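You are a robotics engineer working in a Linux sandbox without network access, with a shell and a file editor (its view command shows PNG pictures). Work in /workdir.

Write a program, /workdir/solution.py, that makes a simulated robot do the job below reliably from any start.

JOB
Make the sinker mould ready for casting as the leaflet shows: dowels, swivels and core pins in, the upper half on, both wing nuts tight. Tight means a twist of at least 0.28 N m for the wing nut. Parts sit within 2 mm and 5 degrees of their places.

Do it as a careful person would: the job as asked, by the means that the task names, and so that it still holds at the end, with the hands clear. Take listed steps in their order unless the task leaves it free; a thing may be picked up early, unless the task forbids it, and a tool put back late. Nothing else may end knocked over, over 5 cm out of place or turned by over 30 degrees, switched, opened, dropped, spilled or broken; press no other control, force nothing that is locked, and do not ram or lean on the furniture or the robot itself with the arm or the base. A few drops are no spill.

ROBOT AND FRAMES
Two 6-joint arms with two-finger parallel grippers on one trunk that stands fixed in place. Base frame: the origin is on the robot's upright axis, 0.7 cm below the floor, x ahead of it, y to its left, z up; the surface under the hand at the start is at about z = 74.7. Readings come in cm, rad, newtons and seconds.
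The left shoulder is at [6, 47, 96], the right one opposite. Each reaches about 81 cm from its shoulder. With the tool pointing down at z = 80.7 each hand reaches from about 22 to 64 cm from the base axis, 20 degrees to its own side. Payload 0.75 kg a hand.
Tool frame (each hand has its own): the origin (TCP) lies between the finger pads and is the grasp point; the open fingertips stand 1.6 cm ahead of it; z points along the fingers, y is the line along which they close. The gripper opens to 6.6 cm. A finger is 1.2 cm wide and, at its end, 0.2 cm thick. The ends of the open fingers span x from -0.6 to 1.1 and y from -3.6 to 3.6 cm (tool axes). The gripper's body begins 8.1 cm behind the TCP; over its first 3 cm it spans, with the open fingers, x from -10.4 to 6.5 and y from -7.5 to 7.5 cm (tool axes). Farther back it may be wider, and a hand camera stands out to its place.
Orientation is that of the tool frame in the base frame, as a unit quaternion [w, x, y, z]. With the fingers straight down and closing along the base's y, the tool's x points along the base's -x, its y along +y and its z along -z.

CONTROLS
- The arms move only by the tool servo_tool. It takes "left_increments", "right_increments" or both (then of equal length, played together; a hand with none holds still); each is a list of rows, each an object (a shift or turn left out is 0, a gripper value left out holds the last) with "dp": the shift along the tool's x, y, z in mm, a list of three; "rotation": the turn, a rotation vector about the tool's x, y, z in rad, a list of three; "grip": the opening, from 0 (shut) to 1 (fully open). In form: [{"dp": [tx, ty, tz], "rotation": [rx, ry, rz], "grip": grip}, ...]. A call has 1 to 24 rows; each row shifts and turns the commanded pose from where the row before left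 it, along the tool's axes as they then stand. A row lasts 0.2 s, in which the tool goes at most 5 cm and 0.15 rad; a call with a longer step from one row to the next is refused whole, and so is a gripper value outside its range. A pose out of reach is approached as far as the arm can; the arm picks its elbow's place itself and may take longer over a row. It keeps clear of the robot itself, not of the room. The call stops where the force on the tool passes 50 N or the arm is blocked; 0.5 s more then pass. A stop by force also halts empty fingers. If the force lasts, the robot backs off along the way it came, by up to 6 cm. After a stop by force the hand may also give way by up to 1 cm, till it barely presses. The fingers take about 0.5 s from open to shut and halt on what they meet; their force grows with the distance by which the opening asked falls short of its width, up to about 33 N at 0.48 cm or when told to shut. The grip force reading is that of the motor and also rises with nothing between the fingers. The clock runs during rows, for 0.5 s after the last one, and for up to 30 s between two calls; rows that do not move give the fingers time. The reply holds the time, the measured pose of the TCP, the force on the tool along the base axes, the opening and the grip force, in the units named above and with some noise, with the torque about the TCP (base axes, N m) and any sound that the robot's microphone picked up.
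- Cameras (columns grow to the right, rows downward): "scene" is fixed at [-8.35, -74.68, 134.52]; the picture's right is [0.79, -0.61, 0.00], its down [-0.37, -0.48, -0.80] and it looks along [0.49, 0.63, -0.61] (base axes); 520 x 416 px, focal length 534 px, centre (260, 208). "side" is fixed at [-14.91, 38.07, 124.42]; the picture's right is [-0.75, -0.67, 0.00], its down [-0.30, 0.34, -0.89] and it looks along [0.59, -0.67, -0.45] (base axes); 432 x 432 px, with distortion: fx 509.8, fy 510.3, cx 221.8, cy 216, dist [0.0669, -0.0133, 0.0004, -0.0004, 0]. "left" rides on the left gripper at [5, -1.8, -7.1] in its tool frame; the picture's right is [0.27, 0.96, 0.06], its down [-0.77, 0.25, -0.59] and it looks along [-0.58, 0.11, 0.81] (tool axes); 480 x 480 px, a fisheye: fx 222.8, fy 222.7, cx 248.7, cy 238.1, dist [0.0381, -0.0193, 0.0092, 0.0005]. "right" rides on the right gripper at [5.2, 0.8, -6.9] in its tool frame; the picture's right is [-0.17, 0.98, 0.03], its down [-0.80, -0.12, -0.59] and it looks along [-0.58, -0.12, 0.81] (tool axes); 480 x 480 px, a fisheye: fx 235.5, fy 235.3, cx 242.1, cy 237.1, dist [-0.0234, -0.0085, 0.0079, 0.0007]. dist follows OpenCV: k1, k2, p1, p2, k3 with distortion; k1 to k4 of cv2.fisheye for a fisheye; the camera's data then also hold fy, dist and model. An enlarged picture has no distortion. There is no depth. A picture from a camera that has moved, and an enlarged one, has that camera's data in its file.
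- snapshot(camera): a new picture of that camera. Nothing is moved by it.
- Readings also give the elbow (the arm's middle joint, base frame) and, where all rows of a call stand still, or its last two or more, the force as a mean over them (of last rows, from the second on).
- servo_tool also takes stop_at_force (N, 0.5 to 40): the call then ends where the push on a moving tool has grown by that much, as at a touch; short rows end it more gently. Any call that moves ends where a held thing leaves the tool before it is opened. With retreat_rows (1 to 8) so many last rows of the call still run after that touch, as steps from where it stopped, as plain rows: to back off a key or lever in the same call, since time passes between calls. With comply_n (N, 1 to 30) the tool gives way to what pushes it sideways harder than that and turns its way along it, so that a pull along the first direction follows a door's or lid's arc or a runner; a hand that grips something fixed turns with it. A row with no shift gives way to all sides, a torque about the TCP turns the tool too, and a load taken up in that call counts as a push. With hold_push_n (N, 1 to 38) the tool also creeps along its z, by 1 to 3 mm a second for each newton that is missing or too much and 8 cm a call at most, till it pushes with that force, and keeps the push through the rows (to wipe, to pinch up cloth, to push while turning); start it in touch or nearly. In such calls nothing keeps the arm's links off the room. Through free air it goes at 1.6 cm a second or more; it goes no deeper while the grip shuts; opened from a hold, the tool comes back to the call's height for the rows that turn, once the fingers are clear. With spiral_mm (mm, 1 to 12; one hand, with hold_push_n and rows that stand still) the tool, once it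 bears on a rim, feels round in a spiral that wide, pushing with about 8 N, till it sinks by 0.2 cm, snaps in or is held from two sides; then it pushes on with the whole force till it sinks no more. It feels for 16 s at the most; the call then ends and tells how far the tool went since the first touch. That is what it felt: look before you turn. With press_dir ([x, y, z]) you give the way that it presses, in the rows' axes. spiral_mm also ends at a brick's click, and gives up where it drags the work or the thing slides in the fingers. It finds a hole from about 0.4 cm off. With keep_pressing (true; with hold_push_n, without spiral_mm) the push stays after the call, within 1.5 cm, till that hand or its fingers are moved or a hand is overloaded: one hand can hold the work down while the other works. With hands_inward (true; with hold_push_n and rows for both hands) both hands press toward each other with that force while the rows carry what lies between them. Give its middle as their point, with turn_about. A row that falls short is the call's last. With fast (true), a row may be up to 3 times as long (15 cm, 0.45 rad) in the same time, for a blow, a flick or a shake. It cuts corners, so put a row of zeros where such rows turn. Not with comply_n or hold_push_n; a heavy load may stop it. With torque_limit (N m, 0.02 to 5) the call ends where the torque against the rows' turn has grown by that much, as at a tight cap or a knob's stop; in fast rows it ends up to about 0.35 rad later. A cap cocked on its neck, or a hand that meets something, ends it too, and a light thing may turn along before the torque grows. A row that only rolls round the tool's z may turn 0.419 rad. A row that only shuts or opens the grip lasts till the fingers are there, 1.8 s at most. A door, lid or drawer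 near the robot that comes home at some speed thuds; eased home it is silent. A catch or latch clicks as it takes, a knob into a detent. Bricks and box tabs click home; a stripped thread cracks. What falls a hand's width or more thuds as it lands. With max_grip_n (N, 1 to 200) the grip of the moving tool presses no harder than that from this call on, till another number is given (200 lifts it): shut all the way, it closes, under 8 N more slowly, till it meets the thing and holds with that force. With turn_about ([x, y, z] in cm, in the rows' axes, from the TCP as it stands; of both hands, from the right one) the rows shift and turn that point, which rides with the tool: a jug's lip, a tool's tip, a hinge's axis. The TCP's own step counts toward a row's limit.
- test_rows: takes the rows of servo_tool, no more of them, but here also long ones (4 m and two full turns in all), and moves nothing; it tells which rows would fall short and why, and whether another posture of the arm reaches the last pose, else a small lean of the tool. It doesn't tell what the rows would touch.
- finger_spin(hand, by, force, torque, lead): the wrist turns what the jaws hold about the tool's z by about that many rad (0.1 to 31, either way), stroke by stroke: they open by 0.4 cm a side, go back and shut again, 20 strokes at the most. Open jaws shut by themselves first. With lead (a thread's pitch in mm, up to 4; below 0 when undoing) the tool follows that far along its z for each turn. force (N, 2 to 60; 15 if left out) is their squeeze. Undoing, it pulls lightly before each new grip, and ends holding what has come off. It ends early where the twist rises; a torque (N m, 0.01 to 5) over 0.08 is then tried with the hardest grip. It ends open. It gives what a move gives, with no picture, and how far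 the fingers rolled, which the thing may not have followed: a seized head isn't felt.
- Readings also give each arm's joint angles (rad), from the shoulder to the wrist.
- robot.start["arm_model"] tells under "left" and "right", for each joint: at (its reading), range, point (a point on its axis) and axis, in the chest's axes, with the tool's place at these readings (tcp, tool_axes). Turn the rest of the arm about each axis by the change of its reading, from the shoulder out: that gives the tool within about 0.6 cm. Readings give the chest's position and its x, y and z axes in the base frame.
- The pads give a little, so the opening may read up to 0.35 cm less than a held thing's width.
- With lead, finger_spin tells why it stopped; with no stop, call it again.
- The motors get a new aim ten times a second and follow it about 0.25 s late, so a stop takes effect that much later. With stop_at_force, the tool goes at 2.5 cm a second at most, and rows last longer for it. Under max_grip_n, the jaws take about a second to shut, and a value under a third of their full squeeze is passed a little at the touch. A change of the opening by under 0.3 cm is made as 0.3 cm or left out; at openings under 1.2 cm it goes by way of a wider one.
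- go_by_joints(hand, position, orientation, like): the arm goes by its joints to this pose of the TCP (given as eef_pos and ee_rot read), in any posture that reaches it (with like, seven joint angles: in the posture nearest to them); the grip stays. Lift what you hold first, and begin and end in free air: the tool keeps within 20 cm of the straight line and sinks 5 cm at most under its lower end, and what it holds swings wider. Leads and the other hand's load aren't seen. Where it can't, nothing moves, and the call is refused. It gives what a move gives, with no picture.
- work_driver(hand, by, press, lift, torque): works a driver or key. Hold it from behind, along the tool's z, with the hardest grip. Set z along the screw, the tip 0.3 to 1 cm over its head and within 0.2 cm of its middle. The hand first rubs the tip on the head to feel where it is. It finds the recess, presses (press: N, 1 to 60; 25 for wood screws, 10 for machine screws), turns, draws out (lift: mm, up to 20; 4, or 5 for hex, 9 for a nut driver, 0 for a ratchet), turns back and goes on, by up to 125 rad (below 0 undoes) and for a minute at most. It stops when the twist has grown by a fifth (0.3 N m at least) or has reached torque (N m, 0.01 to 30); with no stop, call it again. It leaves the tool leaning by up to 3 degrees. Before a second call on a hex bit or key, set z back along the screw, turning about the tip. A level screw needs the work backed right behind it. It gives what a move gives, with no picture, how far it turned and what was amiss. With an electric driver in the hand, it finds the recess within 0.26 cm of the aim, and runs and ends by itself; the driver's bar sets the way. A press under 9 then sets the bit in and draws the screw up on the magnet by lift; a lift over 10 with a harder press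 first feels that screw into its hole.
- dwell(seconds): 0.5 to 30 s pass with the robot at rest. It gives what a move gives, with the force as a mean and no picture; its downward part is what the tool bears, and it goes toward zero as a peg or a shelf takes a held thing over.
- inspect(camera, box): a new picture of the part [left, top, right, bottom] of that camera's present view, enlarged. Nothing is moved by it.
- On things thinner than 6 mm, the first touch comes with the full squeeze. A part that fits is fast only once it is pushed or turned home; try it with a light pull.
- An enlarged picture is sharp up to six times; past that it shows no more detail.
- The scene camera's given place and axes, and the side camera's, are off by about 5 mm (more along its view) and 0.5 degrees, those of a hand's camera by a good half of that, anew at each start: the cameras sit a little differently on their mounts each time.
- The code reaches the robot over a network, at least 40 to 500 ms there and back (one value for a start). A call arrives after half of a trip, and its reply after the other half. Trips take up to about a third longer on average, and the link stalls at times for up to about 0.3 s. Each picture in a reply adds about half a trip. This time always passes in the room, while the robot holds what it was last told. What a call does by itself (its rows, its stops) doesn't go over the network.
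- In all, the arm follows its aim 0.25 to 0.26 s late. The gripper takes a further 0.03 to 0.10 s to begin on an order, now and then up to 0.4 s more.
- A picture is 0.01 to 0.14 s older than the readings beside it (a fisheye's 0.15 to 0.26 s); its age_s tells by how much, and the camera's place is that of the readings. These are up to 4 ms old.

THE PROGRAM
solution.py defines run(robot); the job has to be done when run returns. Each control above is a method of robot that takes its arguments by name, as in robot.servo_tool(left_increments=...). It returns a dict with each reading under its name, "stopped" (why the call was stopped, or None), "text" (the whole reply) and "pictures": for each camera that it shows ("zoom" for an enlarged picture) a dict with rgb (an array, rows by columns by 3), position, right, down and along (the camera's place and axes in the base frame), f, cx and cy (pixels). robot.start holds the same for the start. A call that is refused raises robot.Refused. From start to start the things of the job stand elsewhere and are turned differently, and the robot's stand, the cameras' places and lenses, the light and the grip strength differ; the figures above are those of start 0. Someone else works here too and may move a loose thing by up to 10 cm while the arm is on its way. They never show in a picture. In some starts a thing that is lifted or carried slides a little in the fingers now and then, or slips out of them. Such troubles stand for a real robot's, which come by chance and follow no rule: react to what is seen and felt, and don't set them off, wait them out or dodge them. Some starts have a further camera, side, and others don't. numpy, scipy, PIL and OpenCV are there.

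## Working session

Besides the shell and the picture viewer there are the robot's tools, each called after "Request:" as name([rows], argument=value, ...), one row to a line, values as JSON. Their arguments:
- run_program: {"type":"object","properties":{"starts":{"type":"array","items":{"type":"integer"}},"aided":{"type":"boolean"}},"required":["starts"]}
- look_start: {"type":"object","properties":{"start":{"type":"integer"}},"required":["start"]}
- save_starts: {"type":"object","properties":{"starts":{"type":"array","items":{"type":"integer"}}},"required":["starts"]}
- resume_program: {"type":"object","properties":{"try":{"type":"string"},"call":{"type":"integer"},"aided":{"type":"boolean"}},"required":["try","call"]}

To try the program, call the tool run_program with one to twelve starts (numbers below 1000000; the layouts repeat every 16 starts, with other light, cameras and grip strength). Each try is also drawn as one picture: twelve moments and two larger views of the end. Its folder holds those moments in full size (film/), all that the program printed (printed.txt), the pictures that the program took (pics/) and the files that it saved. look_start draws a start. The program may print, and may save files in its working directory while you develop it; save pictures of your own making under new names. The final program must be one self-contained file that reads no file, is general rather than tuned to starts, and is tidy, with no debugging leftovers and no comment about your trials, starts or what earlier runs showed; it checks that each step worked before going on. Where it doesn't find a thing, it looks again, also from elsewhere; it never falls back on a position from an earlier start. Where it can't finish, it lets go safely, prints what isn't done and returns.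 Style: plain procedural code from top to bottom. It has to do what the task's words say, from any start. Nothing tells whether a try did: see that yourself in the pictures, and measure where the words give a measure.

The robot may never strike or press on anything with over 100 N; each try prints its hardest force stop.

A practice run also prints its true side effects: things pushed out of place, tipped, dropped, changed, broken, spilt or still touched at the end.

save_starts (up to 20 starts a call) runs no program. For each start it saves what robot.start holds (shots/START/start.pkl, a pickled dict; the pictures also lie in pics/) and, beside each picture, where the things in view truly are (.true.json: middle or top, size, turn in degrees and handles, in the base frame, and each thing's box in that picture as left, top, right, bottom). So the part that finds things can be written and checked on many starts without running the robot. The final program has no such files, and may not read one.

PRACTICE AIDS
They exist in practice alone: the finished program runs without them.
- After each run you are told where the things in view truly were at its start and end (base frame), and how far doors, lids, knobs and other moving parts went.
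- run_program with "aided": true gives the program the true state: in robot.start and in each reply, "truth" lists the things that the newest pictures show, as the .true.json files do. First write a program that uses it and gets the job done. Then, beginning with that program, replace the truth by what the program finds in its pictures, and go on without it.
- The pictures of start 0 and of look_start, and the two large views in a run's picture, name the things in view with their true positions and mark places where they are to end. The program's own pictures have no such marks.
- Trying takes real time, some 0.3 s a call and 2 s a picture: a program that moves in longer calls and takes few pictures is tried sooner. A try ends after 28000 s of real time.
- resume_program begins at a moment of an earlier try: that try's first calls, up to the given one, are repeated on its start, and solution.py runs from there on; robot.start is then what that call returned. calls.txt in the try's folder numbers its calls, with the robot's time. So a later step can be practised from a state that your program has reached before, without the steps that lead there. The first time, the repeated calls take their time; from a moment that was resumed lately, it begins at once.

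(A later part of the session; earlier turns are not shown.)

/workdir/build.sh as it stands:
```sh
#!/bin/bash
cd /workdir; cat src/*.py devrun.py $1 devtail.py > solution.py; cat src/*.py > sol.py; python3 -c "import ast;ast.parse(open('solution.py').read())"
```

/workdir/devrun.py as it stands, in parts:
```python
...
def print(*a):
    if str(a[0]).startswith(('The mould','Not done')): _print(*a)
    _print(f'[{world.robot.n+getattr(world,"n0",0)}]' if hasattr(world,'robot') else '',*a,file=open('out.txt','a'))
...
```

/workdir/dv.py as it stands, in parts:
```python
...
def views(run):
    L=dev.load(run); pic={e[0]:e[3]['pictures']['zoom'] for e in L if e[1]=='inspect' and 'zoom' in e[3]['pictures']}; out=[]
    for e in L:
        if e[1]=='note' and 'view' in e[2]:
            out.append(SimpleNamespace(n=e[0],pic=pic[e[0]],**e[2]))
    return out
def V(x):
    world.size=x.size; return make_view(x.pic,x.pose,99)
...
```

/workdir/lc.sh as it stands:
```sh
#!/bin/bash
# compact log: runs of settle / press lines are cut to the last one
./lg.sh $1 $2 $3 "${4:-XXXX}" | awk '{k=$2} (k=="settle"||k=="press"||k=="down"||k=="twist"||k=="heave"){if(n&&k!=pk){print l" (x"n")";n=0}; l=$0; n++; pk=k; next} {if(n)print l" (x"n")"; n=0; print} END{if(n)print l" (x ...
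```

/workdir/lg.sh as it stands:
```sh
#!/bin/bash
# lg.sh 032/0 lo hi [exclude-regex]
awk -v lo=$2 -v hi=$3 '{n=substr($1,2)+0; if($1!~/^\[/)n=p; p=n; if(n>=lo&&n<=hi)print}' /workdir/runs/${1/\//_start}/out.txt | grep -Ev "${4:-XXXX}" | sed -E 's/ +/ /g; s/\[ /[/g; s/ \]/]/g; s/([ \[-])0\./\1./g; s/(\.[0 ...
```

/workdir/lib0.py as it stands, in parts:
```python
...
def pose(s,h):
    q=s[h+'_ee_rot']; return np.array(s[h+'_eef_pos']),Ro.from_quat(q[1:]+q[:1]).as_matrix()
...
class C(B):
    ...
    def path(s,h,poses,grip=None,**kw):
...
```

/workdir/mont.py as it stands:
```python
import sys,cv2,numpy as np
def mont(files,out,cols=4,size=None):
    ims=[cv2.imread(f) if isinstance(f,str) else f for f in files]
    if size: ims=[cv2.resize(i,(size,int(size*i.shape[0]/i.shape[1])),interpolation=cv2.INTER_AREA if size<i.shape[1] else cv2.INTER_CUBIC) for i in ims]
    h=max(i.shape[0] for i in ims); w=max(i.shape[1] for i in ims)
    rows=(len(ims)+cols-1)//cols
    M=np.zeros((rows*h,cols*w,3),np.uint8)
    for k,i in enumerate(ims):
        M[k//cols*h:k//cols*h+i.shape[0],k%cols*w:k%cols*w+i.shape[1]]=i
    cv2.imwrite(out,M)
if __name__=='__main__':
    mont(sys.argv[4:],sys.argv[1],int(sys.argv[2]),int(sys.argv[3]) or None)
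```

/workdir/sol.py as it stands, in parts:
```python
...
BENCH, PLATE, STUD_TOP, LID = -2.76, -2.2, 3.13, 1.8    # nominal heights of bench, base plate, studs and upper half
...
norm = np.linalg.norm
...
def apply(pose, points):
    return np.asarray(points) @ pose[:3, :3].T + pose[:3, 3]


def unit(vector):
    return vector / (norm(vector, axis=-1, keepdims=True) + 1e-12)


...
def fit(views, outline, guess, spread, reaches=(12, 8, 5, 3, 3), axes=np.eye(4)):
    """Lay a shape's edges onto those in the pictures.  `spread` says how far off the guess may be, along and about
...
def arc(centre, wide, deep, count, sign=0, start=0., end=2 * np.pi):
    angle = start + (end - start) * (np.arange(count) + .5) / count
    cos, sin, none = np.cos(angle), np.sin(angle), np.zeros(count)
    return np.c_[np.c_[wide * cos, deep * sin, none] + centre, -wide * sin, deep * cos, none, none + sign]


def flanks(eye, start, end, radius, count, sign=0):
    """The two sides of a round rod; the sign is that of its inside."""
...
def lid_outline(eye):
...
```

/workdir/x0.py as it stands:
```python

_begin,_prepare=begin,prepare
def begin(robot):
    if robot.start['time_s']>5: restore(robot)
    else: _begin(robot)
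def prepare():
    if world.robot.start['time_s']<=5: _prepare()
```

```bash
cd /workdir && cat src/a_head* src/b_arm* && cat src/e_room*
```

```text
"""Make the sinker mould ready for casting.

Lengths are in cm and poses are 4 x 4 matrices.  The working frame is that of the lower mould half, which is screwed
to the bench: origin in the middle of its top face, x along it, y to its back, z up.  Both arms calibrate themselves
by looking at it.  Shapes are given at their nominal size; world.size is the measured factor on all of them.
"""
from contextlib import suppress
from types import SimpleNamespace

import cv2
import numpy as np
from scipy.optimize import least_squares, linear_sum_assignment
from scipy.spatial.transform import Rotation

BENCH, PLATE, STUD_TOP, LID = -2.76, -2.2, 3.13, 1.8    # nominal heights of bench, base plate, studs and upper half
CLUTTER = 1.5                                           # how high other things on the bench are taken to be
DOWEL_TOP = 1.6                                         # nominal height of a dowel that is home
JAW, TIP = 6.6, 1.6                                     # widest opening; the fingertips' place along the tool
FIRST_TURN, TIGHT = 1., .55                             # rad that start a wing nut on its thread; N m that it is given
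RELAY = 1.3                                             # effort of putting a part down and taking it anew
UP = np.array([0., 0., 1.])

world = SimpleNamespace()
inv = np.linalg.inv
norm = np.linalg.norm


class Trouble(Exception):
    """A step did not work out, and may be tried again."""


class Stuck(Exception):
    """The job cannot go on."""


# ---------------------------------------------------------------- poses

def rot(vector):
    return Rotation.from_rotvec(vector).as_matrix()


def rotvec(matrix):
    return Rotation.from_matrix(matrix[..., :3, :3]).as_rotvec()


def frame(place=(0, 0, 0), turn=(0, 0, 0)):
    """Pose (or poses) from a place and a rotation vector."""
    place, turn = np.broadcast_arrays(np.asarray(place, float), np.asarray(turn, float))
    pose = np.zeros(place.shape[:-1] + (4, 4))
    pose[..., :3, :3], pose[..., :3, 3], pose[..., 3, 3] = rot(turn.copy()), place, 1
    return pose


def spin(axis, angle):
    """Turn (or turns) about the x, y or z axis."""
    return frame(turn=np.multiply.outer(angle, np.eye(3)[axis]))


def raised(pose, height):
    return frame(UP * height) @ pose


def apply(pose, points):
    return np.asarray(points) @ pose[:3, :3].T + pose[:3, 3]


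def unit(vector):
    return vector / (norm(vector, axis=-1, keepdims=True) + 1e-12)


def yaw_of(pose):
    return np.arctan2(pose[1, 0], pose[0, 0])


def offset(pose, goal):
    """Shift and turn, in outer axes, that take a pose to the goal."""
    return np.r_[goal[:3, 3] - pose[:3, 3], rotvec(goal[:3, :3] @ pose[:3, :3].T)]


def nudged(pose, change):
    out = frame(turn=change[3:]) @ pose
    out[:3, 3] = pose[:3, 3] + change[:3]
    return out


def grid(*axes):
    return np.stack(np.meshgrid(*axes, indexing='ij'), -1).reshape(-1, len(axes)).astype(float)


# ---------------------------------------------------------------- arms

STIFFNESS = np.array([45, 280, 250, 130, 130, 10])      # N m per rad
JOINT_LOW = np.array([-2.9, -1.7, .52, -1.5, .35, -2.92])
JOINT_HIGH = np.array([2.9, 1.2, 2.6, 1.5, 2.12, 2.92])


def read_pose(reply, hand):
    pose = frame(reply[hand + '_eef_pos'])
    pose[:3, :3] = Rotation.from_quat(np.roll(reply[hand + '_ee_rot'], -1)).as_matrix()
    return pose


def camera_pose(picture):
    pose = frame(picture['position'])
    pose[:3, :3] = rot(rotvec(np.array([picture['right'], picture['down'], picture['along']]).T))
    return pose


def make_arm(start, hand):
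    model, lens = start['arm_model'][hand], start['pictures'][hand]
    shoulder, elbow, wrist = np.array(model['point'])[[1, 3, 5]]
    ahead = np.cross(model['axis'][1], UP)
    arm = SimpleNamespace(
        hand=hand, sign=np.sign(model['axis'][0][2]), shoulder=shoulder + start['chest position'],
        links=(norm(elbow - shoulder), norm(wrist - elbow), norm(model['tcp'] - wrist)),
        crank=np.arctan2((elbow - shoulder) @ ahead, (elbow - shoulder)[2]) - model['at'][1],
        lens=lens, mount=inv(read_pose(start, hand)) @ camera_pose(lens),
        zero=np.zeros(6), base=np.eye(4), mount_error=np.eye(4), sightings=[], heading=np.zeros(6), opening=JAW,
        lead=np.zeros(6), tare=0., held=None, focus=np.eye(4))
    arm.aim = joints_for(arm, read_pose(start, hand))
    return arm


def forward(arm, joints):
    """Tool pose (or poses) in the robot's base frame."""
    q = np.moveaxis(joints, -1, 0)
    upper, fore, tool = (frame(UP * length) for length in arm.links)
    return (frame(arm.shoulder) @ spin(2, arm.sign * q[0]) @ spin(1, q[1] + arm.crank) @ upper
            @ spin(1, q[2] - arm.crank) @ fore @ spin(2, arm.sign * q[3]) @ spin(1, q[4])
            @ spin(2, arm.sign * q[5]) @ tool)


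def joints_for(arm, pose):
    """Joint angles for a tool pose (or poses) in the base frame; the arm is straight where it is too short."""
    upper, fore, tool = arm.links
    wrist = pose[..., :3, 3] - tool * pose[..., :3, 2] - arm.shoulder
    swing = np.arctan2(wrist[..., 1], wrist[..., 0])
    bend = np.arccos(np.clip(((wrist ** 2).sum(-1) - upper ** 2 - fore ** 2) / (2 * upper * fore), -1, 1))
    lean = (np.arctan2(norm(wrist[..., :2], axis=-1), wrist[..., 2])
            - np.arctan2(fore * np.sin(bend), upper + fore * np.cos(bend)))
    rest = spin(1, -lean - bend) @ spin(2, -swing) @ pose
    return np.stack([arm.sign * swing, lean - arm.crank, bend + arm.crank,
                     arm.sign * np.arctan2(rest[..., 1, 2], rest[..., 0, 2]),
                     np.arccos(np.clip(rest[..., 2, 2], -1, 1)),
                     arm.sign * np.arctan2(rest[..., 2, 1], -rest[..., 2, 0])], -1)


def tool_at(arm, joints):
    """True tool pose at these joint readings."""
    return arm.base @ forward(arm, joints + arm.zero)


def solve(arm, pose):
    """Joint readings at which the tool truly has this pose."""
    return joints_for(arm, inv(arm.base) @ pose) - arm.zero


def leeway(joints):
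    """How far the joints are from their limits; below zero is out of reach."""
    return np.minimum(joints - JOINT_LOW, JOINT_HIGH - joints).min(-1)


def joints_now(arm):
    return np.delete(world.reply[arm.hand + '_joint angles'], 2)


def correction(arm):
    """Takes poses as the robot reads them to true ones."""
    return tool_at(arm, joints_now(arm)) @ inv(forward(arm, joints_now(arm)))


def tool_now(arm):
    return correction(arm) @ read_pose(world.reply, arm.hand)


def held_pose(arm):
    return tool_now(arm) @ arm.focus


def gap_now(arm):
    return world.reply[arm.hand + '_finger_gap']


def bearing(arm):
    """The upward force on the tool."""
    return world.reply[arm.hand + '_wrist_force'][2] - arm.tare


def outward(arm, point):
    """The level vector from the shoulder to a point."""
    return (point - apply(arm.base, arm.shoulder)) * [1, 1, 0]


def slack(arm):
    """Half the band, in rad, in which friction holds each joint; that of the shoulder grows with the reach."""
    return np.array([1.5, .25 * norm(outward(arm, tool_now(arm)[:3, 3])), 5.2, 2.3, 2.5, 2]) / 1000


def jacobian(arm, focus):
    joints = joints_now(arm)
    here = tool_at(arm, joints) @ focus
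    return np.array([offset(here, there) for there in tool_at(arm, joints + 1e-4 * np.eye(6)) @ focus]).T / 1e-4


def play(arm, aims, may_stall=False, **options):
    """Command one set of joint angles a row.  Tells whether the robot stopped short in a harmless way."""
    path = np.vstack([arm.aim, aims])
    lengths = norm(np.diff(forward(arm, path)[:, :3, 3], axis=0), axis=1)
    aims = np.vstack([np.linspace(a, b, 2 + int(length / 4.6))[1:] for a, b, length in zip(path, aims, lengths)])
    for first in range(0, len(aims), 24):
        path = np.vstack([arm.aim, aims[first:first + 24]])
        poses = forward(arm, path)
        rows = [{'dp': (step[:3, 3] * 10).tolist(), 'rotation': rotvec(step).tolist(), 'grip': arm.opening / JAW}
                for step in inv(poses[:-1]) @ poses[1:]]
        gap = gap_now(arm)
        world.reply = world.robot.servo_tool(**{arm.hand + '_increments': rows}, **options)
        arm.aim, reason = path[-1], world.reply['stopped'] or ''
        if reason or 'out of reach' in world.reply['text']: print('STOP', reason, [l for l in world.reply['text'].split('\n') if 'reach' in l])  #DEV
        if reason:
            arm.aim, arm.heading, arm.lead = joints_now(arm), np.zeros(6), np.zeros(6)
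            if ('blocked' in reason or 'limit' in reason) and not may_stall or 'left the tool' in reason and arm.held:
                raise Trouble(reason)
            return True
        if arm.held and gap_now(arm) < gap - .5:
            raise Trouble(f'the {arm.held.kind.name} has slid in the fingers')
    return False


def follow(arm, way, pace=3.5, rest=0, **options):
    """Move the joints through the readings in `way`, with a soft start and end.  A joint is commanded ahead by its
    friction while it is to move, and to the middle of its friction band while it is to stand.  What it trails by
    beyond that is noted whenever the tool is in free air."""
    way = np.vstack([joints_now(arm), way])
    fine = np.vstack([way[0]] + [np.linspace(a, b, 9)[1:] for a, b in zip(way, way[1:])])
    poses = forward(arm, fine + arm.lead)
    steps = inv(poses[:-1]) @ poses[1:]
    rows = np.r_[0, np.cumsum(np.maximum(norm(steps[:, :3, 3], axis=1) / pace, norm(rotvec(steps), axis=1) / .1))]
    speed = np.r_[.4, np.ones(int(rows[-1] + .2)), .4] if rows[-1] > .4 else np.ones(1)
    marks = np.cumsum(speed) / speed.sum() * rows[-1]
    joints = np.array([np.interp(marks, rows, column) for column in fine.T]).T
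    moving = np.clip(np.diff(joints, axis=0, prepend=way[:1]) / 1e-3, -1, 1)
    aims, arm.heading = joints + arm.lead + moving * slack(arm), moving[-1]
    stopped = play(arm, np.r_[aims, aims[[-1] * rest]], **options)
    if abs(bearing(arm)) < 3.5 or tool_now(arm)[2, 3] > 8:
        arm.lead = arm.aim - joints_now(arm) - arm.heading * slack(arm)
    return stopped


def glide(arm, goal, pace=1.5, rest=0, **options):
    """Move the tool in a straight line, as far as the joints go."""
    here = tool_now(arm)
    way = np.array([solve(arm, nudged(here, offset(here, goal) * part)) for part in np.linspace(0, 1, 7)])
    way = np.clip(way[1:] + joints_now(arm) - way[0], JOINT_LOW - .07, JOINT_HIGH + .05)
    return follow(arm, way, pace, rest, **options)


def nudge(arm, error, allowed, focus):
    """Work off a small error of the pose with the wrist, and with no more of the sticky big joints than needed."""
    slope, wanted, weights = jacobian(arm, focus) / allowed[:, None], error / allowed, np.array([8, 8, 1, 1, 1, 1])
    for free in sorted(grid(*[[0, 1]] * 3, *[[1]] * 3), key=sum):
        change = np.linalg.lstsq(slope * free * weights[:, None], wanted * weights, rcond=1e-9)[0]
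        if abs(wanted - slope @ change).max() < .9:
            break
    follow(arm, np.maximum(joints_now(arm) + .7 * change, JOINT_LOW - .1), rest=4)


def settle(arm, goal, across, height, tilt=.02, yaw=.02, focus=np.eye(4), tries=14):
    """Correct the pose of `focus`, a frame that rides with the tool, until it is this near the goal; `across` may be
    given for x and y apart.  A tool that bears on something goes no lower."""
    allowed = np.r_[across * np.ones(2), height, tilt, tilt, yaw]
    for attempt in range(tries):
        error = offset(tool_now(arm) @ focus, goal)
        if bearing(arm) > 3.8 and attempt > 2 and -.2 < error[2] < -height:
            goal, error[2] = raised(goal, -error[2]), -.01
        if bearing(arm) > 7:
            error[2] = max(error[2], .08 * (bearing(arm) - 7))
        print('   settle', error[:3], np.degrees(error[3:]).round(1), bearing(arm))  #DEV
        if max(norm((error / allowed)[:2]), *abs(error / allowed)) < 1 + .05 * attempt:
            return True
        if bearing(arm) > 4 and -height < error[2] < 0:
            error[2] = .03
        nudge(arm, error, allowed, focus)
    return False


def give(arm, force, focus):
    """How far the joints have to be commanded on for `focus` to push with this force (or forces)."""
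    return force @ jacobian(arm, focus)[:3] / 100 / STIFFNESS


def press(arm, goal, force, focus):
    """Aim `focus` at the goal and press it straight down.  Gives its pose; the push stays on."""
    joints = joints_now(arm) + solve(arm, goal @ inv(focus)) - solve(arm, tool_now(arm)) + arm.lead
    extra = give(arm, -force * UP, focus)
    aim = np.minimum(joints + extra + np.clip(extra, -slack(arm), slack(arm)), JOINT_HIGH + arm.lead + .015)
    play(arm, np.linspace(arm.aim, aim, 4 + int(abs(force - bearing(arm)) / 3))[1:], may_stall=True)
    print('   press', force, offset(goal, tool_now(arm) @ focus)[:3], (tool_now(arm) @ focus)[2, 3].round(3), world.reply[arm.hand + '_wrist_force'])  #DEV
    return tool_now(arm) @ focus


def sway(arm, force, focus):
    """Add a level push to and fro to the one that is on, so that what is pressed does not wedge."""
    pushes = np.outer(force * np.sin(np.linspace(0, 2 * np.pi, 25)[1:]), unit(outward(arm, tool_now(arm)[:3, 3])))
    print('   sway', (tool_now(arm) @ focus)[:3, 3], world.reply[arm.hand + '_wrist_force'])  #DEV
    return play(arm, arm.aim + give(arm, pushes, focus), may_stall=True)


def ease(arm):
    """Take off any push."""
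    arm.heading = np.zeros(6)
    play(arm, np.linspace(arm.aim, joints_now(arm) + arm.lead, 5)[1:])


def rub(arm, goals, force, focus, pace=.12):
    """Take `focus` through these poses while it presses down."""
    way = joints_now(arm) + solve(arm, goals @ inv(focus)) - solve(arm, tool_now(arm))
    follow(arm, np.minimum(way + give(arm, -force * UP, focus), JOINT_HIGH), pace)
    print('   rub', offset(goals[-1], tool_now(arm) @ focus), (tool_now(arm) @ focus)[2, 3].round(3), world.reply[arm.hand + '_wrist_force'])  #DEV


def roll(arm, angle, pace=.4, **options):
    """Turn the tool about its z, with the last joint alone."""
    parts = np.linspace(0, 1, 2 + int(abs(angle) / pace))[1:]
    return play(arm, arm.aim + np.outer(parts, [0, 0, 0, 0, 0, arm.sign * angle]), **options)


def set_jaws(arm, opening):
    arm.opening = float(np.clip(opening, 0, JAW))
    play(arm, arm.aim[None])


# ---------------------------------------------------------------- keeping clear of things

def box(pose, low, high):
    return inv(pose @ frame(np.add(low, high) / 2)), np.subtract(high, low) / 2


def boxes_of(part):
    return [box(part.pose, solid.min(0), solid.max(0)) for solid in part.kind.solids]


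def distances(points, boxes):
    """How far each point is outside the nearest box."""
    nearest = np.full(points.shape[:-1], 99.)
    for inward, half in boxes:
        beyond = abs(apply(inward, points)) - half
        nearest = np.minimum(nearest, norm(np.maximum(beyond, 0), axis=-1) + np.minimum(beyond.max(-1), 0))
    return nearest


def swept(poses, points):
    return np.einsum('nij,pj->npi', poses[:, :3, :3], points) + poses[:, None, :3, 3]


def finger(opening, side, depths, across=2):
    """Points on a finger, in tool axes, at these distances from its tip; it tapers toward the tip."""
    depth, wide, thick = grid(depths, np.linspace(0, 1, 2 * across - 1), np.linspace(0, 1, across)).T
    return np.c_[-.17 - .46 * depth + wide * (1.04 + .66 * depth),
                 side * (opening / 2 + thick * np.minimum(.15 + .47 * depth, 3)), TIP - depth]


BODY = np.r_[grid([-10.4, -4.5, 2.5], np.linspace(-7.5, 7.5, 9), [-7.7]),
             grid([4.5, 6.5], np.linspace(-3, 3, 5), [-7.8]),
             grid([-10.4, 6.5], [-7.5, 7.5], [-11.1]), grid([-4, 4], [-4, 4], [-16, -23])]


def gripper(opening, depths=(0, 3, 6), across=2):
    return np.r_[BODY, finger(opening, 1, depths, across), finger(opening, -1, depths, across)]


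def walls(arm):
    """The robot's own stand, with the distance that it keeps from it, and the leaflet."""
    return ([box(arm.base, [-50, -80, 0], [17.6, 80, 90])]
            + [box(pose @ spin(0, 1.1), [-21, 0, -15], [21, 29.7, 0]) for pose in world.leaflet])


def corners(kind, pose, margin=0.):
    points = np.vstack(kind.solids)
    return apply(pose, points + margin * unit(points - points.mean(0)))


def headroom(arm, joints):
    """How far the open hand stays from all that is on the bench, for each set of joint angles."""
    points = swept(tool_at(arm, joints), gripper(JAW))
    return np.minimum(points[..., 2] - STUD_TOP - .5, distances(points, walls(arm))).min(1)


def travel(arm, goal, rest=0):
    """Take the empty hand to these joint angles, on an arc that is just high enough."""
    parts = np.linspace(0, 1, 17)[:, None]
    straight = joints_now(arm) + parts * (goal - joints_now(arm))
    ends = np.minimum(headroom(arm, straight[[0, -1]]), 3) - .3
    needed = np.minimum(ends[0] + 12 * parts, ends[1] + 12 * (1 - parts)).clip(max=3).ravel()
    bows = grid([0], [0, -.1, -.2, -.35, -.55, -.8], [0, -.25, .25, -.5, .5], [0], [0, -.4, .4], [0])
    best = -np.inf, straight
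    for bow in sorted(bows, key=norm):
        way = straight + np.sin(np.pi * parts) * bow
        room = (headroom(arm, way) - needed).min()
        if leeway(way).min() >= min(0, leeway(straight).min()) and room > best[0]:
            best = room, way
        if best[0] >= 0:
            break
    arm.aim, arm.lead = arm.aim - arm.lead, np.zeros(6)
    follow(arm, best[1][1:], rest=rest)
```

```bash
cd /workdir && cat tmp/n.py; python3 tmp/n.py | tail -50; ./lc.sh 049/39 0 700 "convey" | tail -70
```

```text
import sys; sys.path.insert(0,'/workdir')
import dev,glob,re,numpy as np
from scipy.spatial.transform import Rotation as R
rows=[]
for d in sorted(glob.glob('runs/0[34]*_*')):
    try: T=open(d+'/out.txt').read().split('\n')
    except: continue
    if not any('PLAN wing' in l for l in T): continue
    off=0
    m=re.match(r'\[(\d+)\] restored',T[0])
    if m: off=int(m[1])
    L={e[0]+off:e for e in dev.load(d) if e[1]=='servo_tool' and 'refused' not in e[3]}
    for i,l in enumerate(T):
        m=re.match(r'\[(\d+)\] PLAN wing nut (\w+) (\S+) final (\S+)',l)
        if not m: continue
        h=m[2]; a=b=None; helds=0; sh=None; mo=''
        for k in T[i+1:]:
            if 'PLAN' in k or 'Mishap' in k and b is None: break
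            n=re.match(r'\[(\d+)\]',k)
            if not n: continue
            n=int(n[1])
            if ' held ' in k: helds+=1
            if ' mould ' in k and a is None: a=n; mo=k.split('[')[2][:20]
            if ' rub ' in k and b is None: b=n
            if ' nut [' in k and b and 'seen' not in k: sh=k.split()[-1]; break
        if a and b:
            c=[n for n in range(a,b+1) if n in L]
            q=L[c[0]][3][h+'_ee_rot']; M=R.from_quat(np.roll(q,-1)).as_matrix()
            tilt=np.degrees(np.arcsin(M[2,0]))
            g=[L[n][3][h+'_finger_gap'] for n in c]
            rows.append((round(tilt),d[5:],m[4],g[0],round(g[-1]-g[0],2),helds,sh,mo))
for r in sorted(rows): print(*r)
-12 036_start10 1.53 1.35 0.0 2 0.8 -0.006  0.094  0.039
-12 045_start62 1.78 1.59 0.0 2 0.84  0.013 -0.029  0.009
-12 045_start76 1.64 1.5 -0.02 2 0.88  0.07   0.013  0.012
-12 047_start108 1.63 1.49 0.0 2 0.87 -0.005  0.     0.056
-12 048_start108 1.64 1.51 0.0 2 0.92 -0.002  0.016  0.037
-12 048_start42 1.52 1.35 0.0 2 0.83  0.02   0.104  0.031
-12 048_start60 1.63 1.5 0.0 2 0.86  0.003  0.026  0.001
-11 032_start0 1.55 1.36 0.0 2 0.9 -0.031 -0.004  0.026
-11 036_start14 1.78 1.58 -0.02 2 0.83  0.071  0.016  0.042
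-11 041_start37 1.57 1.44 -0.02 2 0.8 -0.036  0.016  0.045
-11 044_start42 1.53 1.38 -0.03 2 0.85  0.013  0.076  0.042
-11 044_start47 1.69 1.54 0.0 2 0.85  0.027  0.01   0.064
-11 044_start53 1.57 1.43 -0.01 2 0.9 -0.021  0.055  0.038
-11 045_start48 1.55 1.38 0.0 2 0.88 -0.022 -0.005  0.04 
-11 048_start46 1.78 1.63 -0.05 2 0.88  0.046  0.043  0.038
-10 035_start16 1.55 1.4 -0.04 3 0.84  0.033  0.014  0.061
-10 036_start11 3.94 3.81 0.0 2 0.9 -0.016 -0.041  0.057
-10 041_start32 1.55 1.34 0.0 2 0.86 -0.076  0.026  0.015
-10 043_start15 1.68 1.54 -0.03 2 0.88  0.012 -0.107 -0.047
-10 044_start43 3.94 3.84 0.0 2 0.82  0.051  0.055  0.023
-9 041_start34 4.01 3.9 0.0 2 0.93 0.038 0.083 0.049 0.
-8 036_start18 4.0 3.89 0.0 2 0.81 -0.112 -0.03   0.065
-8 045_start50 4.0 3.89 0.0 2 0.85  0.02   0.115  0.031
-5 044_start36 1.49 1.36 0.0 2 0.8  0.114 -0.027  0.026
-3 035_start13 1.59 1.44 0.0 3 0.87  0.072  0.033  0.04 
-3 044_start45 1.59 1.44 -0.1 2 0.82 -0.166  0.068  0.073
-3 044_start45 1.59 1.44 0.0 2 0.83 -0.079  0.007  0.049
-2 035_start13 1.59 1.39 0.0 2 0.76 0.026 0.043 0.078 0.
-1 036_start11 1.73 1.57 0.0 2 0.78 -0.061 -0.016  0.05 
-1 041_start22 1.71 1.57 -0.01 2 0.88 -0.046  0.078  0.034
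-1 044_start38 1.71 1.58 -0.01 2 0.84 -0.007  0.098  0.046
-1 044_start43 1.73 1.63 -0.03 2 0.85  0.047  0.089  0.041
0 045_start54 1.71 1.53 0.0 2 0.91 -0.075  0.045  0.058
0 048_start38 1.71 1.6 -0.02 2 0.78  0.004  0.111  0.034
1 035_start16 1.55 1.43 0.0 2 0.88  0.032  0.033  0.035
1 041_start23 1.74 1.64 -0.04 2 0.86  0.003  0.06  -0.008
1 041_start32 1.55 1.41 0.0 2 0.86  0.032  0.053  0.03 
1 048_start39 1.74 1.58 -0.01 2 0.84 -0.019  0.015  0.024
2 032_start0 1.55 1.4 0.0 2 0.86 -0.172  0.029  0.033
2 033_start0 1.55 1.43 0.0 2 0.83  0.01   0.041  0.051
2 045_start48 1.55 1.41 0.0 2 0.88  0.007 -0.031  0.038
2 045_start55 1.75 1.6 0.0 2 0.86 -0.051  0.017  0.026
8 041_start25 3.64 3.53 0.0 2 0.85  0.008  0.025  0.05 
8 045_start57 3.64 3.54 0.0 2 0.9 -0.109  0.025  0.066
8 048_start41 3.64 3.53 0.0 2 0.76  0.021 -0.014  0.009
11 036_start15 1.68 1.56 -0.02 2 0.88 -0.027 -0.02   0.002
11 044_start47 1.69 1.55 -0.01 2 0.79 -0.057  0.025  0.062
12 041_start15 1.68 1.56 -0.07 2 0.89 -0.094 -0.052 -0.005
12 045_start63 1.69 1.55 -0.04 2 0.83  0.014  0.008  0.05 
12 048_start47 1.69 1.54 0.0 2 0.8 -0.05  -0.016  0.061
[589] restored /workdir/runs/048_start39/ck_589_win.pkl .03
[589] PLAN wing nut right .46 final 1.74 [.35 1.09 .93 .71 .98 -1.49] [.72 .6 1.7 -.8 .41 1.12] [-8.8 -.3]
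[591] seen wing nut [-10.446 9.12 -2.914] [-.023 -.021 .001 -.001 .004 .002] .9
[593] seen wing nut [-10.454 9.124 -2.915] [-.007 .005 -.001 .002 .001 -.004] .89
[598] settle [-.034 -.028 .033] [-.3 -.4 .4] -.9 (x5)
[599] gripped 1.64 1.74 [.05 -.023 .004] [.023 .016 -.047 .001 .014 -.011]
[601] held [-.034 .021 -.059 -.006 -.001 -.013] .83 .83 1.64 w [.011 -.019 .068] (T [59.2 -15.5 76.9] 83.0 0)
[603] held [.105 .013 .208 -.005 -.014 -.032] .42 .73 1.54 w [-.032 .029 -.23] (T [50.4 -14.7 82.7] 19.0 2)
[604] mould [-.041 .085 .031 .001 . .] .88
[609] settle [.05 -.028 -.345] [-.6 -.3 -.9] 4.9 (x6)
[610] Mishap: the wing nut has slid in the fingers
[613] held [.678 -.041 .631 -.007 -.02 .039] .22 .54 .26 w [.176 .033 -.91] (T [59.2 -14.5 75.6] 84.0 62)
[619] settle [.179 -.194 -.872] [.2 -2.4 .8] 6.6 (x5)
[625] PLAN wing nut right .5 final 1.74 [.35 1.1 .91 .71 .98 -1.49] [.72 .6 1.7 -.8 .41 1.12] [-8.8 -.3]
[627] seen wing nut [-10.194 9.103 -2.914] [.452 -.232 .001 .001 .003 -.127] .86
[629] seen wing nut [-10.114 9.087 -2.915] [.08 -.017 -.002 . -.002 .004] .89
[638] settle [.025 -.102 -.011] [-. -.4 .4] -.4 (x9)
[639] gripped 1.61 1.74 [-.025 -.102 .004] [-.109 .089 .201 -.001 .008 .001]
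[641] held [.006 .015 .012 .003 .007 -.009] .84 .84 1.61 w [-.002 -.015 -.014] (T [59.2 -15.8 77.2] 76.0 1)
[643] held [.01 -.003 .017 -.002 .002 -.005] .86 .86 1.61 w [.002 .003 -.019] (T [50.2 -14.4 82.7] 16.0 1)
[644] mould [-.031 .097 .015 .001 . .] .87
[655] settle [.005 -.068 -.01] [-1. -.9 -.5] 4.5 (x12)
[657] press 7 [.101 -.075 .101] 3.067 [-1.6 -.2 12.6] (x2)
[658] rub [-.009 -.054 -.016 -.02 .002 .016] 3.052 [-2.2 -4.0 6.5]
[663] nut [.043 .07 3.109] 43 .37
[665] nut [. . 3.041] 0 .0
[665] Mishap: the wing nut is not on its stud
[681] candidate wing nut .52
[683] seen wing nut [-28.579 -13.429 -2.028] [. . . . -. -.07] .0
[685] pinpoint wing nut [-28.579 -13.429 -2.028] [. . . . . .] .0 0 (T [50.3 -15.1 79.8] -62.0 35)
[685] candidate wing nut .5
[687] seen wing nut [-28.656 -21.325 -2.028] [. . . . -. -.07] .0
[689] pinpoint wing nut [-28.656 -21.325 -2.028] [. . . . . .] .0 0 (T [50.3 -15.1 79.8] -62.0 35)
[689] candidate wing nut .5
[691] seen wing nut [-28.643 -18.85 -2.028] [. . . -. -. -.07] .0
[693] pinpoint wing nut [-28.643 -18.85 -2.028] [. . . . . .] .0 0 (T [50.3 -15.1 79.8] -62.0 35)
[693] candidate wing nut .49
[695] seen wing nut [-28.74 -24.039 -1.796] [. . . -. . -.07] .0
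[697] pinpoint wing nut [-28.74 -24.039 -1.796] [. . . . . .] .0 0 (T [50.3 -15.1 79.8] -62.0 35)
```

```bash
cd /workdir && python3 tmp/n.py | head -48; cat src/c_see*
```

```text
-43 044_start38 1.71 1.58 -0.01 2 0.68 -0.043  0.07   0.054
-43 045_start54 1.71 1.56 0.0 2 0.78 -0.07   0.046  0.047
-42 041_start15 0.35 0.24 0.0 2 0.0 -0.054 -0.104 -0.005
-42 048_start38 1.71 1.57 -0.02 2 0.64 -0.019  0.077  0.026
-36 049_start39 1.74 1.61 -0.15 2 0.37 -0.031  0.097  0.015
-35 048_start47 1.69 1.54 0.0 2 0.78  0.015 -0.027  0.052
-34 048_start39 1.74 1.52 -1.26 3 0.27 -0.038  0.078  0.029
-33 044_start36 1.67 1.56 -0.04 2 0.51  0.033 -0.007  0.061
-33 045_start52 1.66 1.56 -0.04 2 0.86 -0.128  0.061  0.075
-31 045_start76 1.64 1.52 -0.02 2 0.85  0.014  0.035  0.073
-30 048_start108 1.64 1.49 -0.02 2 0.85 -0.045  0.041  0.048
-29 041_start23 1.74 1.58 -0.01 2 0.88 -0.05   0.063  0.02 
-29 047_start108 1.63 1.49 0.0 2 0.9 -0.05   0.074  0.057
-29 048_start60 1.63 1.5 -0.07 2 0.82 -0.095  0.192  0.05 
-28 045_start55 1.75 1.56 0.0 2 0.79 -0.022  0.008  0.047
-24 035_start3 1.62 1.45 0.0 3 0.73  0.006  0.03   0.123
-24 041_start25 1.6 1.37 0.0 2 0.91 0.048 0.027 0.013 0.
-24 045_start57 1.6 1.43 0.0 2 0.86 -0.024 -0.004  0.044
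-23 041_start19 1.62 1.48 -0.04 2 0.71 -0.077  0.026  0.067
-23 045_start51 1.62 1.49 0.0 2 0.81 -0.08   0.134  0.101
-23 048_start35 1.62 1.48 -0.01 2 0.8 -0.028  0.057  0.065
-23 048_start41 1.6 1.41 0.0 2 0.78  0.064 -0.026  0.03 
-23 048_start51 1.62 1.49 -0.03 2 0.8 -0.082  0.064  0.07 
-22 044_start35 1.62 1.46 -0.01 2 0.81 -0.018  0.012  0.071
-20 036_start18 1.76 1.56 -0.02 2 0.83  0.004 -0.027  0.063
-20 041_start19 1.62 1.44 -0.04 2 0.91 -0.046 -0.002  0.018
-20 041_start34 1.76 1.62 0.0 2 0.77  0.086  0.036  0.061
-20 044_start35 1.62 1.4 -0.01 2 0.82 -0.024  0.052  0.074
-20 044_start49 1.62 1.39 -0.01 2 0.82 -0.058  0.027  0.077
-20 045_start50 1.76 1.56 0.0 2 0.82  0.085  0.114  0.039
-20 048_start51 1.62 1.46 0.0 2 0.84 -0.013 -0.054  0.002
-19 041_start33 1.61 1.47 -0.03 2 0.87 -0.005  0.013  0.028
-19 045_start51 1.62 1.46 0.0 2 0.87 -0.016  0.018  0.032
-19 048_start35 1.62 1.4 -0.02 2 0.67 -0.025  0.085  0.124
-18 035_start3 1.62 1.42 0.0 2 0.82  0.006  0.023  0.011
-18 044_start40 1.58 1.4 0.0 2 0.88 -0.033  0.058  0.049
-18 044_start53 1.57 1.34 0.0 2 0.88  0.037  0.054  0.039
-17 036_start10 1.53 1.38 -0.03 2 0.89  0.045  0.094  0.048
-17 041_start37 1.57 1.4 0.0 2 0.87  0.05   0.007  0.038
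-17 044_start42 1.53 1.35 0.0 2 0.88  0.049  0.037  0.016
-17 045_start56 1.58 1.4 -0.02 2 0.86 -0.021 -0.067  0.039
-17 048_start42 1.52 1.35 0.0 2 0.87  0.112  0.064  0.016
-17 048_start56 1.58 1.41 0.0 2 0.63  0.037  0.053  0.044
-16 041_start33 1.61 1.44 -0.04 2 0.9  0.046  0.039  0.039
-15 036_start8 1.58 1.41 -0.02 2 0.9  0.094  0.044  0.021
-15 044_start40 1.58 1.43 -0.01 2 0.69 -0.051  0.059  0.088
-15 044_start49 1.62 1.42 0.0 2 0.88 -0.     0.005 -0.002
-15 048_start104 1.58 1.4 0.0 2 0.88  0.06   0.092  0.019
# ---------------------------------------------------------------- pictures

def look(arm, points, margin=0., past_fingers=True):
    """An enlarged picture of the hand camera that holds these points."""
    local = apply(inv(tool_now(arm) @ arm.mount @ arm.mount_error), points)
    lens = arm.lens
    angle = np.minimum(np.arctan2(norm(local[:, :2], axis=1), local[:, 2]), 1.05)
    radius = lens['f'] * angle * np.polyval(np.r_[lens['dist'][3::-1], 1], angle ** 2)
    spots = unit(local[:, :2]) * radius[:, None] + [lens['cx'], lens['cy']]
    middle, half = (spots.max(0) + spots.min(0)) / 2, np.maximum(np.ptp(spots, axis=0) / 2 + margin, 30)
    bounds = np.clip([middle - half, middle + half], 0, lens['rgb'].shape[1::-1])
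    picture = world.robot.inspect(camera=arm.hand, box=bounds.round().astype(int).ravel().tolist())['pictures']['zoom']
    view = make_view(picture, correction(arm) @ camera_pose(picture) @ arm.mount_error, norm(local.mean(0)))
    for side in (-1, 1) if past_fingers else ():
        cover(view, apply(tool_now(arm), finger(gap_now(arm), side, [-.04, 4.5])))
        cover(view, apply(tool_now(arm), finger(gap_now(arm), side, [4.5, 6.5])))
    return view


def make_view(picture, pose, distance):
    """A picture ready for measuring, with no more than 55 pixels to the cm at this distance."""
    scale = min(1., 55 * distance / picture['f'])
    rgb = cv2.resize(picture['rgb'], None, fx=scale, fy=scale, interpolation=cv2.INTER_AREA)
    return SimpleNamespace(tones={0: 16 * np.sqrt(rgb.astype(np.float32) + 4)}, pose=pose, read=camera_pose(picture),
                           rgb=rgb,  #DEV
                           focal=picture['f'] * scale, centre=np.array([picture['cx'], picture['cy']]) * scale - .5,
                           free=np.pad(np.ones(np.subtract(rgb.shape[:2], 6), np.uint8), 3))


def pixels(view, points):
    local = apply(inv(view.pose), points)
    return local[..., :2] / np.maximum(local[..., 2:], .1) * view.focal + view.centre


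def cover(view, solid):
    """Leave out of a picture what this convex body hides."""
    hull = cv2.convexHull(np.clip(pixels(view, solid), -2e4, 2e4).round().astype(np.int32))
    cv2.fillConvexPoly(view.free, hull, 0)
    cv2.polylines(view.free, [hull], True, 0, 3 + int(view.focal / 100))


def in_view(view, spots):
    spots = np.clip(spots + .5, 0, np.subtract(view.free.shape[::-1], 1)).astype(int)
    return view.free[spots[..., 1], spots[..., 0]] > 0


def tones(view, blur):
    if blur not in view.tones:
        view.tones[blur] = cv2.GaussianBlur(view.tones[0], (0, 0), blur)
    return view.tones[blur]


def sample(image, spots):
    spots = spots.astype(np.float32)
    return cv2.remap(image, spots[..., 0], spots[..., 1], cv2.INTER_LINEAR, borderMode=cv2.BORDER_REPLICATE)


def trace(view, outline, pose):
    """A shape's visible edges: their points, pixels, normals in the picture and signs."""
    edge = outline(apply(inv(pose), view.pose[:3, 3]) / world.size)
    points = edge[:, :3] * world.size
    spots = pixels(view, apply(pose, points))
    along = unit(pixels(view, apply(pose, points + .01 * edge[:, 3:6])) - spots)
    return points, spots, along[:, ::-1] * [1, -1], edge[:, 6]


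def nearest_edges(view, spots, normals, signs, reach):
    """Distance along each normal to the likeliest edge in the picture, and that edge's contrast."""
    step = max(1, round(reach / 10))
    ticks = np.arange(-int(reach / step) - 2, int(reach / step) + 3) * step
    strip = sample(tones(view, .7 * step), spots[:, None] + normals[:, None] * ticks[:, None])
    change = (strip[:, 2:] - strip[:, :-2]) / 2
    contrast = np.sqrt((change ** 2).mean(2)) * (signs[:, None] * change.mean(2) >= 0)
    before, here, after = contrast[:, :-2], contrast[:, 1:-1], contrast[:, 2:]
    peak = (here >= before) & (here > after)
    places = ticks[2:-2] + peak * step * .5 * (before - after) / np.minimum(before - 2 * here + after, -1e-6)
    best = np.arange(len(spots)), np.argmax(peak * here / (here + 8) * np.exp(-(places / reach) ** 2), 1)
    return places[best], (here * peak)[best] * in_view(view, spots)


def fit(views, outline, guess, spread, reaches=(12, 8, 5, 3, 3), axes=np.eye(4)):
    """Lay a shape's edges onto those in the pictures.  `spread` says how far off the guess may be, along and about
    the axes.  Gives the pose, and the share of its edges that were found in the worst picture."""
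    root = np.kron(np.eye(2), axes[:3, :3].T @ guess[:3, :3]) / np.array(spread)[:, None]
    pose, prior = guess, root.T @ root
    for reach in reaches:
        found = []
        for view in views:
            points, spots, normals, signs = trace(view, outline, pose)
            distance, contrast = nearest_edges(view, spots, normals, signs, reach)
            found.append((view, points, normals, spots + normals * distance[:, None], contrast))
        for width in np.array([.6, .4, .25]) * reach:
            away = inv(guess) @ pose
            matrix, pull, shares = prior.copy(), -prior @ np.r_[away[:3, 3], rotvec(away)], []
            for view, points, normals, goals, contrast in found:
                seen = inv(view.pose) @ pose
                local = apply(seen, points)
                miss = ((goals - pixels(view, apply(pose, points))) * normals).sum(1)
                depth = np.maximum(local[:, 2:], .1)
                slope = np.c_[normals, -(normals * local[:, :2] / depth).sum(1)] * view.focal / depth @ seen[:3, :3]
                slope = np.c_[slope, np.cross(points, slope)]
                weight = contrast ** 2 / (contrast ** 2 + 16) / (1 + (miss / width) ** 2) ** 2 / (.6 * reach) ** 2
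                matrix += slope.T @ (slope * weight[:, None])
                pull += slope.T @ (weight * miss)
                hits = ((abs(miss) < .55 * reach) & (contrast > 2.5))[in_view(view, goals)]
                shares.append(hits.sum() / max(len(hits), 12))
            change = np.linalg.solve(matrix, pull)
            pose = pose @ frame(change[:3], change[3:])
    return pose, min(shares)


def top_view(view, centre, half, cell):
    """The picture as it falls on the level plane through `centre`: its tones, and where they are valid."""
    ticks = np.arange(-half, half + 1) * cell
    spots = pixels(view, grid(ticks, ticks, [0]).reshape(len(ticks), len(ticks), 3) + centre)
    grain = norm(pixels(view, centre + [cell, 0, 0]) - pixels(view, centre))
    return sample(tones(view, max(.7, round(.4 * grain))), spots), in_view(view, spots)


def edge_field(image, valid):
    """Edge directions as complex numbers of twice the angle, near 1 in size wherever an edge is clear."""
    slope = (cv2.Sobel(image, cv2.CV_32F, 0, 1) + 1j * cv2.Sobel(image, cv2.CV_32F, 1, 0)) / 8
    field = (slope ** 2).mean(2)
    field *= valid / (abs(field) + 16)
    return cv2.GaussianBlur(field.real, (0, 0), .8) + 1j * cv2.GaussianBlur(field.imag, (0, 0), .8)


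def cast(view, points, height):
    """Where the lines of sight through these points meet a level plane."""
    eye = view.pose[:3, 3]
    return eye + (points - eye) * (height - eye[2]) / (points[..., 2:] - eye[2])


def search(view, outline, poses, radius, cell):
    """Slide a shape over a level plane, from each of the poses (which share their place).  Best matches first."""
    centre, shapes = poses[0][:3, 3], []
    for pose in poses:
        edge = outline(apply(inv(pose), view.pose[:3, 3]) / world.size)[::2]
        flat = cast(view, apply(pose, edge[:, :3] * world.size), centre[2])
        along = unit(cast(view, apply(pose, edge[:, :3] * world.size + .01 * edge[:, 3:6]), centre[2]) - flat)
        shapes.append((np.round((flat - centre) / cell).astype(int).clip(-150, 150),
                       -((along[:, 0] - 1j * along[:, 1]) ** 2).astype(np.complex64)))
    span, extent = round(radius / cell), max(abs(cells).max() for cells, _ in shapes) + 2
    field = edge_field(*top_view(view, centre, span + extent, cell))
    windows = np.lib.stride_tricks.sliding_window_view(field, (2 * span + 1, 2 * span + 1))
    matches = []
    for pose, (cells, wanted) in zip(poses, shapes):
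        scores = np.tensordot(wanted, windows[cells[:, 0] + extent, cells[:, 1] + extent], 1).real / len(cells)
        shift = (np.array(np.unravel_index(scores.argmax(), scores.shape)) - span) * cell
        nearer = (view.pose[2, 3] - pose[2, 3]) / (view.pose[2, 3] - centre[2])
        matches.append((scores.max(), frame([*shift * nearer, 0]) @ pose))
    return sorted(matches, key=lambda match: -match[0])


def spot(view, outline, poses, radius, cell, spread, tries=3):
    """Search for a shape and fit the best matches.  Gives the best pose and the share of its edges that were found."""
    best = poses[0], 0.
    for score, pose in search(view, outline, poses, radius, cell)[:tries]:
        if score > .2:
            pose, share = fit([view], outline, fit([view], outline, pose, spread, (10, 8, 6))[0], spread, (5, 3, 2, 2))
            share *= min(1, in_view(view, trace(view, outline, pose)[1]).mean() / .6)
            best = max(best, (pose, share), key=lambda found: found[1])
    return best
```

```bash
cd /workdir && ./build.sh x0.py && cat > tmp/m.py <<'E'
import sys; sys.path.insert(0,'/workdir')
from dv import *
import sol
def mk(dz):
    def o(eye):
        studs = [edge for x in (-8.5, 8.5)
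             for edge in (flanks(eye, [x, 0, LID], [x, 0, 3], .4, 6), arc([x, 0, STUD_TOP], .3, .3, 16))]
        e=lid_outline(eye); e[:,2]+=dz
        return np.vstack([e] + studs)
    return o
R=[]
for d in sorted(glob.glob('runs/04[4589]_*')):
    try: vs=views(d)
    except Exception as e: continue
    for x in vs:
        if x.by!='mould_here': continue
        v=V(x)
        r=[fit([v],mk(dz),np.eye(4),[.15,.15,.08,.004,.004,.004],(8,5,3,2,2)) for dz in (0,.04,.08,.12)]
        if r[0][1]<.6: continue
        if fit([v],mould_outline,np.eye(4),[.15,.15,.08,.004,.004,.004],(8,5,3,2,2))[1]>r[0][1]: continue
        eye=v.pose[:3,3]; stud=min(([s*8.5*x.size,0,3.13*x.size] for s in(-1,1)),key=lambda p:np.arccos(unit(p-eye)@v.pose[:3,2])*0+abs(norm(p-eye)-9.3))
        away=unit((stud-eye)*[1,1,0]); sl=np.degrees(np.arctan2(norm((stud-eye)[:2]),eye[2]-stud[2]))
        row=[sl]
        for p,s in r:
            dlt=apply(p,stud)-stud; row+=[dlt@away,dlt[2],s]
        R.append(row); print(d[5:],x.n,np.round(row,2))
R=np.array(R); print(R.mean(0)); print(R.std(0)); print(R[R[:,0]>55].mean(0)); print(R[R[:,0]<45].mean(0))
E
python3 tmp/m.py | sort -k3 | tail -80
```

```text
[12.154  0.061  0.021  0.078  0.061  0.022  0.085  0.061  0.024  0.086  0.06   0.024  0.088]
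[57.626 -0.017  0.045  0.779 -0.017  0.011  0.8   -0.016 -0.024  0.822 -0.015 -0.058  0.803]
[32.535  0.041  0.051  0.765  0.04   0.016  0.768  0.039 -0.019  0.768  0.038 -0.054  0.764]
[38.044  0.036  0.051  0.783  0.034  0.015  0.788  0.033 -0.02   0.788  0.032 -0.055  0.783]
045_start63 455 [14.87 -0.03  0.06  0.85 -0.03  0.02  0.85 -0.03 -0.01  0.85 -0.03 -0.05  0.85]
044_start47 481 [15.13 -0.01  0.07  0.84 -0.    0.04  0.84 -0.    0.01  0.84 -0.   -0.03  0.84]
048_start47 534 [15.46  0.05  0.07  0.85  0.05  0.04  0.85  0.05  0.01  0.85  0.05 -0.03  0.86]
048_start41 741 [18.27 -0.03  0.01  0.67 -0.03 -0.02  0.66 -0.03 -0.06  0.66 -0.03 -0.09  0.65]
045_start57 593 [19.58  0.04  0.07  0.72  0.04  0.03  0.71  0.04 -0.    0.72  0.04 -0.04  0.73]
044_start36 647 [19.6   0.01  0.04  0.64  0.01  0.01  0.64  0.01 -0.03  0.64  0.01 -0.06  0.63]
048_start39 485 [22.93  0.02  0.03  0.64  0.02 -0.    0.65  0.02 -0.04  0.65  0.02 -0.08  0.64]
045_start50 592 [27.59  0.1   0.04  0.65  0.1   0.01  0.66  0.1  -0.03  0.68  0.09 -0.07  0.66]
044_start43 601 [29.04  0.03  0.03  0.75  0.03 -0.01  0.75  0.02 -0.04  0.74  0.02 -0.08  0.73]
048_start46 742 [30.98  0.09  0.06  0.66  0.08  0.02  0.67  0.08 -0.01  0.68  0.08 -0.05  0.67]
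044_start46 740 [31.18  0.02  0.03  0.68  0.02 -0.    0.68  0.01 -0.03  0.68  0.01 -0.07  0.67]
045_start62 708 [32.56 -0.04  0.04  0.72 -0.04  0.02  0.71 -0.05 -0.01  0.71 -0.05 -0.04  0.69]
048_start42 524 [34.9   0.08  0.03  0.85  0.08 -0.    0.85  0.08 -0.04  0.85  0.08 -0.07  0.84]
045_start48 587 [36.47  0.02  0.05  0.81  0.02  0.01  0.82  0.02 -0.03  0.81  0.02 -0.06  0.8 ]
044_start42 556 [36.71  0.07  0.04  0.83  0.07  0.01  0.83  0.07 -0.03  0.84  0.07 -0.06  0.84]
044_start42 678 [39.1  -0.04  0.02  0.62 -0.04 -0.02  0.6  -0.04 -0.05  0.59 -0.04 -0.09  0.6 ]
048_start104 699 [39.27  0.11  0.04  0.83  0.11  0.    0.83  0.11 -0.03  0.85  0.11 -0.07  0.84]
044_start35 726 [39.56 -0.03  0.06  0.85 -0.03  0.02  0.83 -0.03 -0.01  0.83 -0.04 -0.05  0.82]
048_start35 694 [40.09  0.05  0.06  0.84  0.05  0.02  0.86  0.05 -0.01  0.86  0.05 -0.05  0.86]
044_start40 695 [40.71  0.11  0.1   0.75  0.11  0.06  0.74  0.11  0.03  0.74  0.11 -0.    0.75]
045_start56 672 [42.31 -0.02  0.05  0.78 -0.02  0.02  0.79 -0.02 -0.02  0.79 -0.02 -0.05  0.8 ]
048_start56 701 [42.32  0.04  0.06  0.81  0.04  0.02  0.81  0.04 -0.01  0.81  0.04 -0.04  0.81]
048_start60 719 [43.89  0.22  0.05  0.78  0.22  0.02  0.78  0.22 -0.02  0.78  0.22 -0.05  0.78]
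048_start108 721 [44.02  0.05  0.05  0.82  0.05  0.02  0.82  0.05 -0.02  0.81  0.05 -0.06  0.79]
045_start55 672 [44.52  0.02  0.05  0.8   0.02  0.01  0.86  0.02 -0.04  0.86  0.02 -0.07  0.86]
045_start51 1079 [44.84  0.14  0.11  0.84  0.14  0.07  0.85  0.14  0.04  0.86  0.14  0.    0.87]
048_start51 954 [45.37  0.05  0.08  0.83  0.05  0.04  0.83  0.04  0.    0.85  0.04 -0.03  0.85]
045_start52 603 [45.44  0.05  0.08  0.85  0.05  0.04  0.85  0.04  0.    0.83  0.04 -0.03  0.85]
044_start36 536 [47.22  0.03  0.07  0.84  0.02  0.04  0.82  0.01  0.02  0.83  0.01 -0.02  0.81]
045_start76 895 [49.    0.04  0.08  0.86  0.04  0.04  0.86  0.04  0.01  0.86  0.03 -0.03  0.83]
049_start39 15 [50.47  0.09  0.03  0.88  0.09 -0.01  0.9   0.09 -0.05  0.9   0.09 -0.08  0.89]
045_start63 627 [50.86 -0.09  0.03  0.67 -0.09 -0.01  0.65 -0.09 -0.05  0.62 -0.09 -0.09  0.62]
048_start39 605 [51.42  0.08  0.03  0.88  0.08 -0.01  0.9   0.08 -0.05  0.9   0.08 -0.08  0.88]
049_start39 55 [51.74  0.1   0.02  0.87  0.1  -0.02  0.89  0.09 -0.06  0.89  0.09 -0.09  0.89]
045_start54 610 [54.95 -0.06  0.05  0.84 -0.06  0.02  0.89 -0.06 -0.02  0.88 -0.06 -0.05  0.88]
044_start38 625 [57.   -0.03  0.06  0.76 -0.03  0.02  0.79 -0.03 -0.01  0.81 -0.02 -0.05  0.78]
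048_start38 627 [58.25 -0.01  0.03  0.8  -0.01 -0.    0.81 -0.01 -0.03  0.83 -0.   -0.07  0.83]
```

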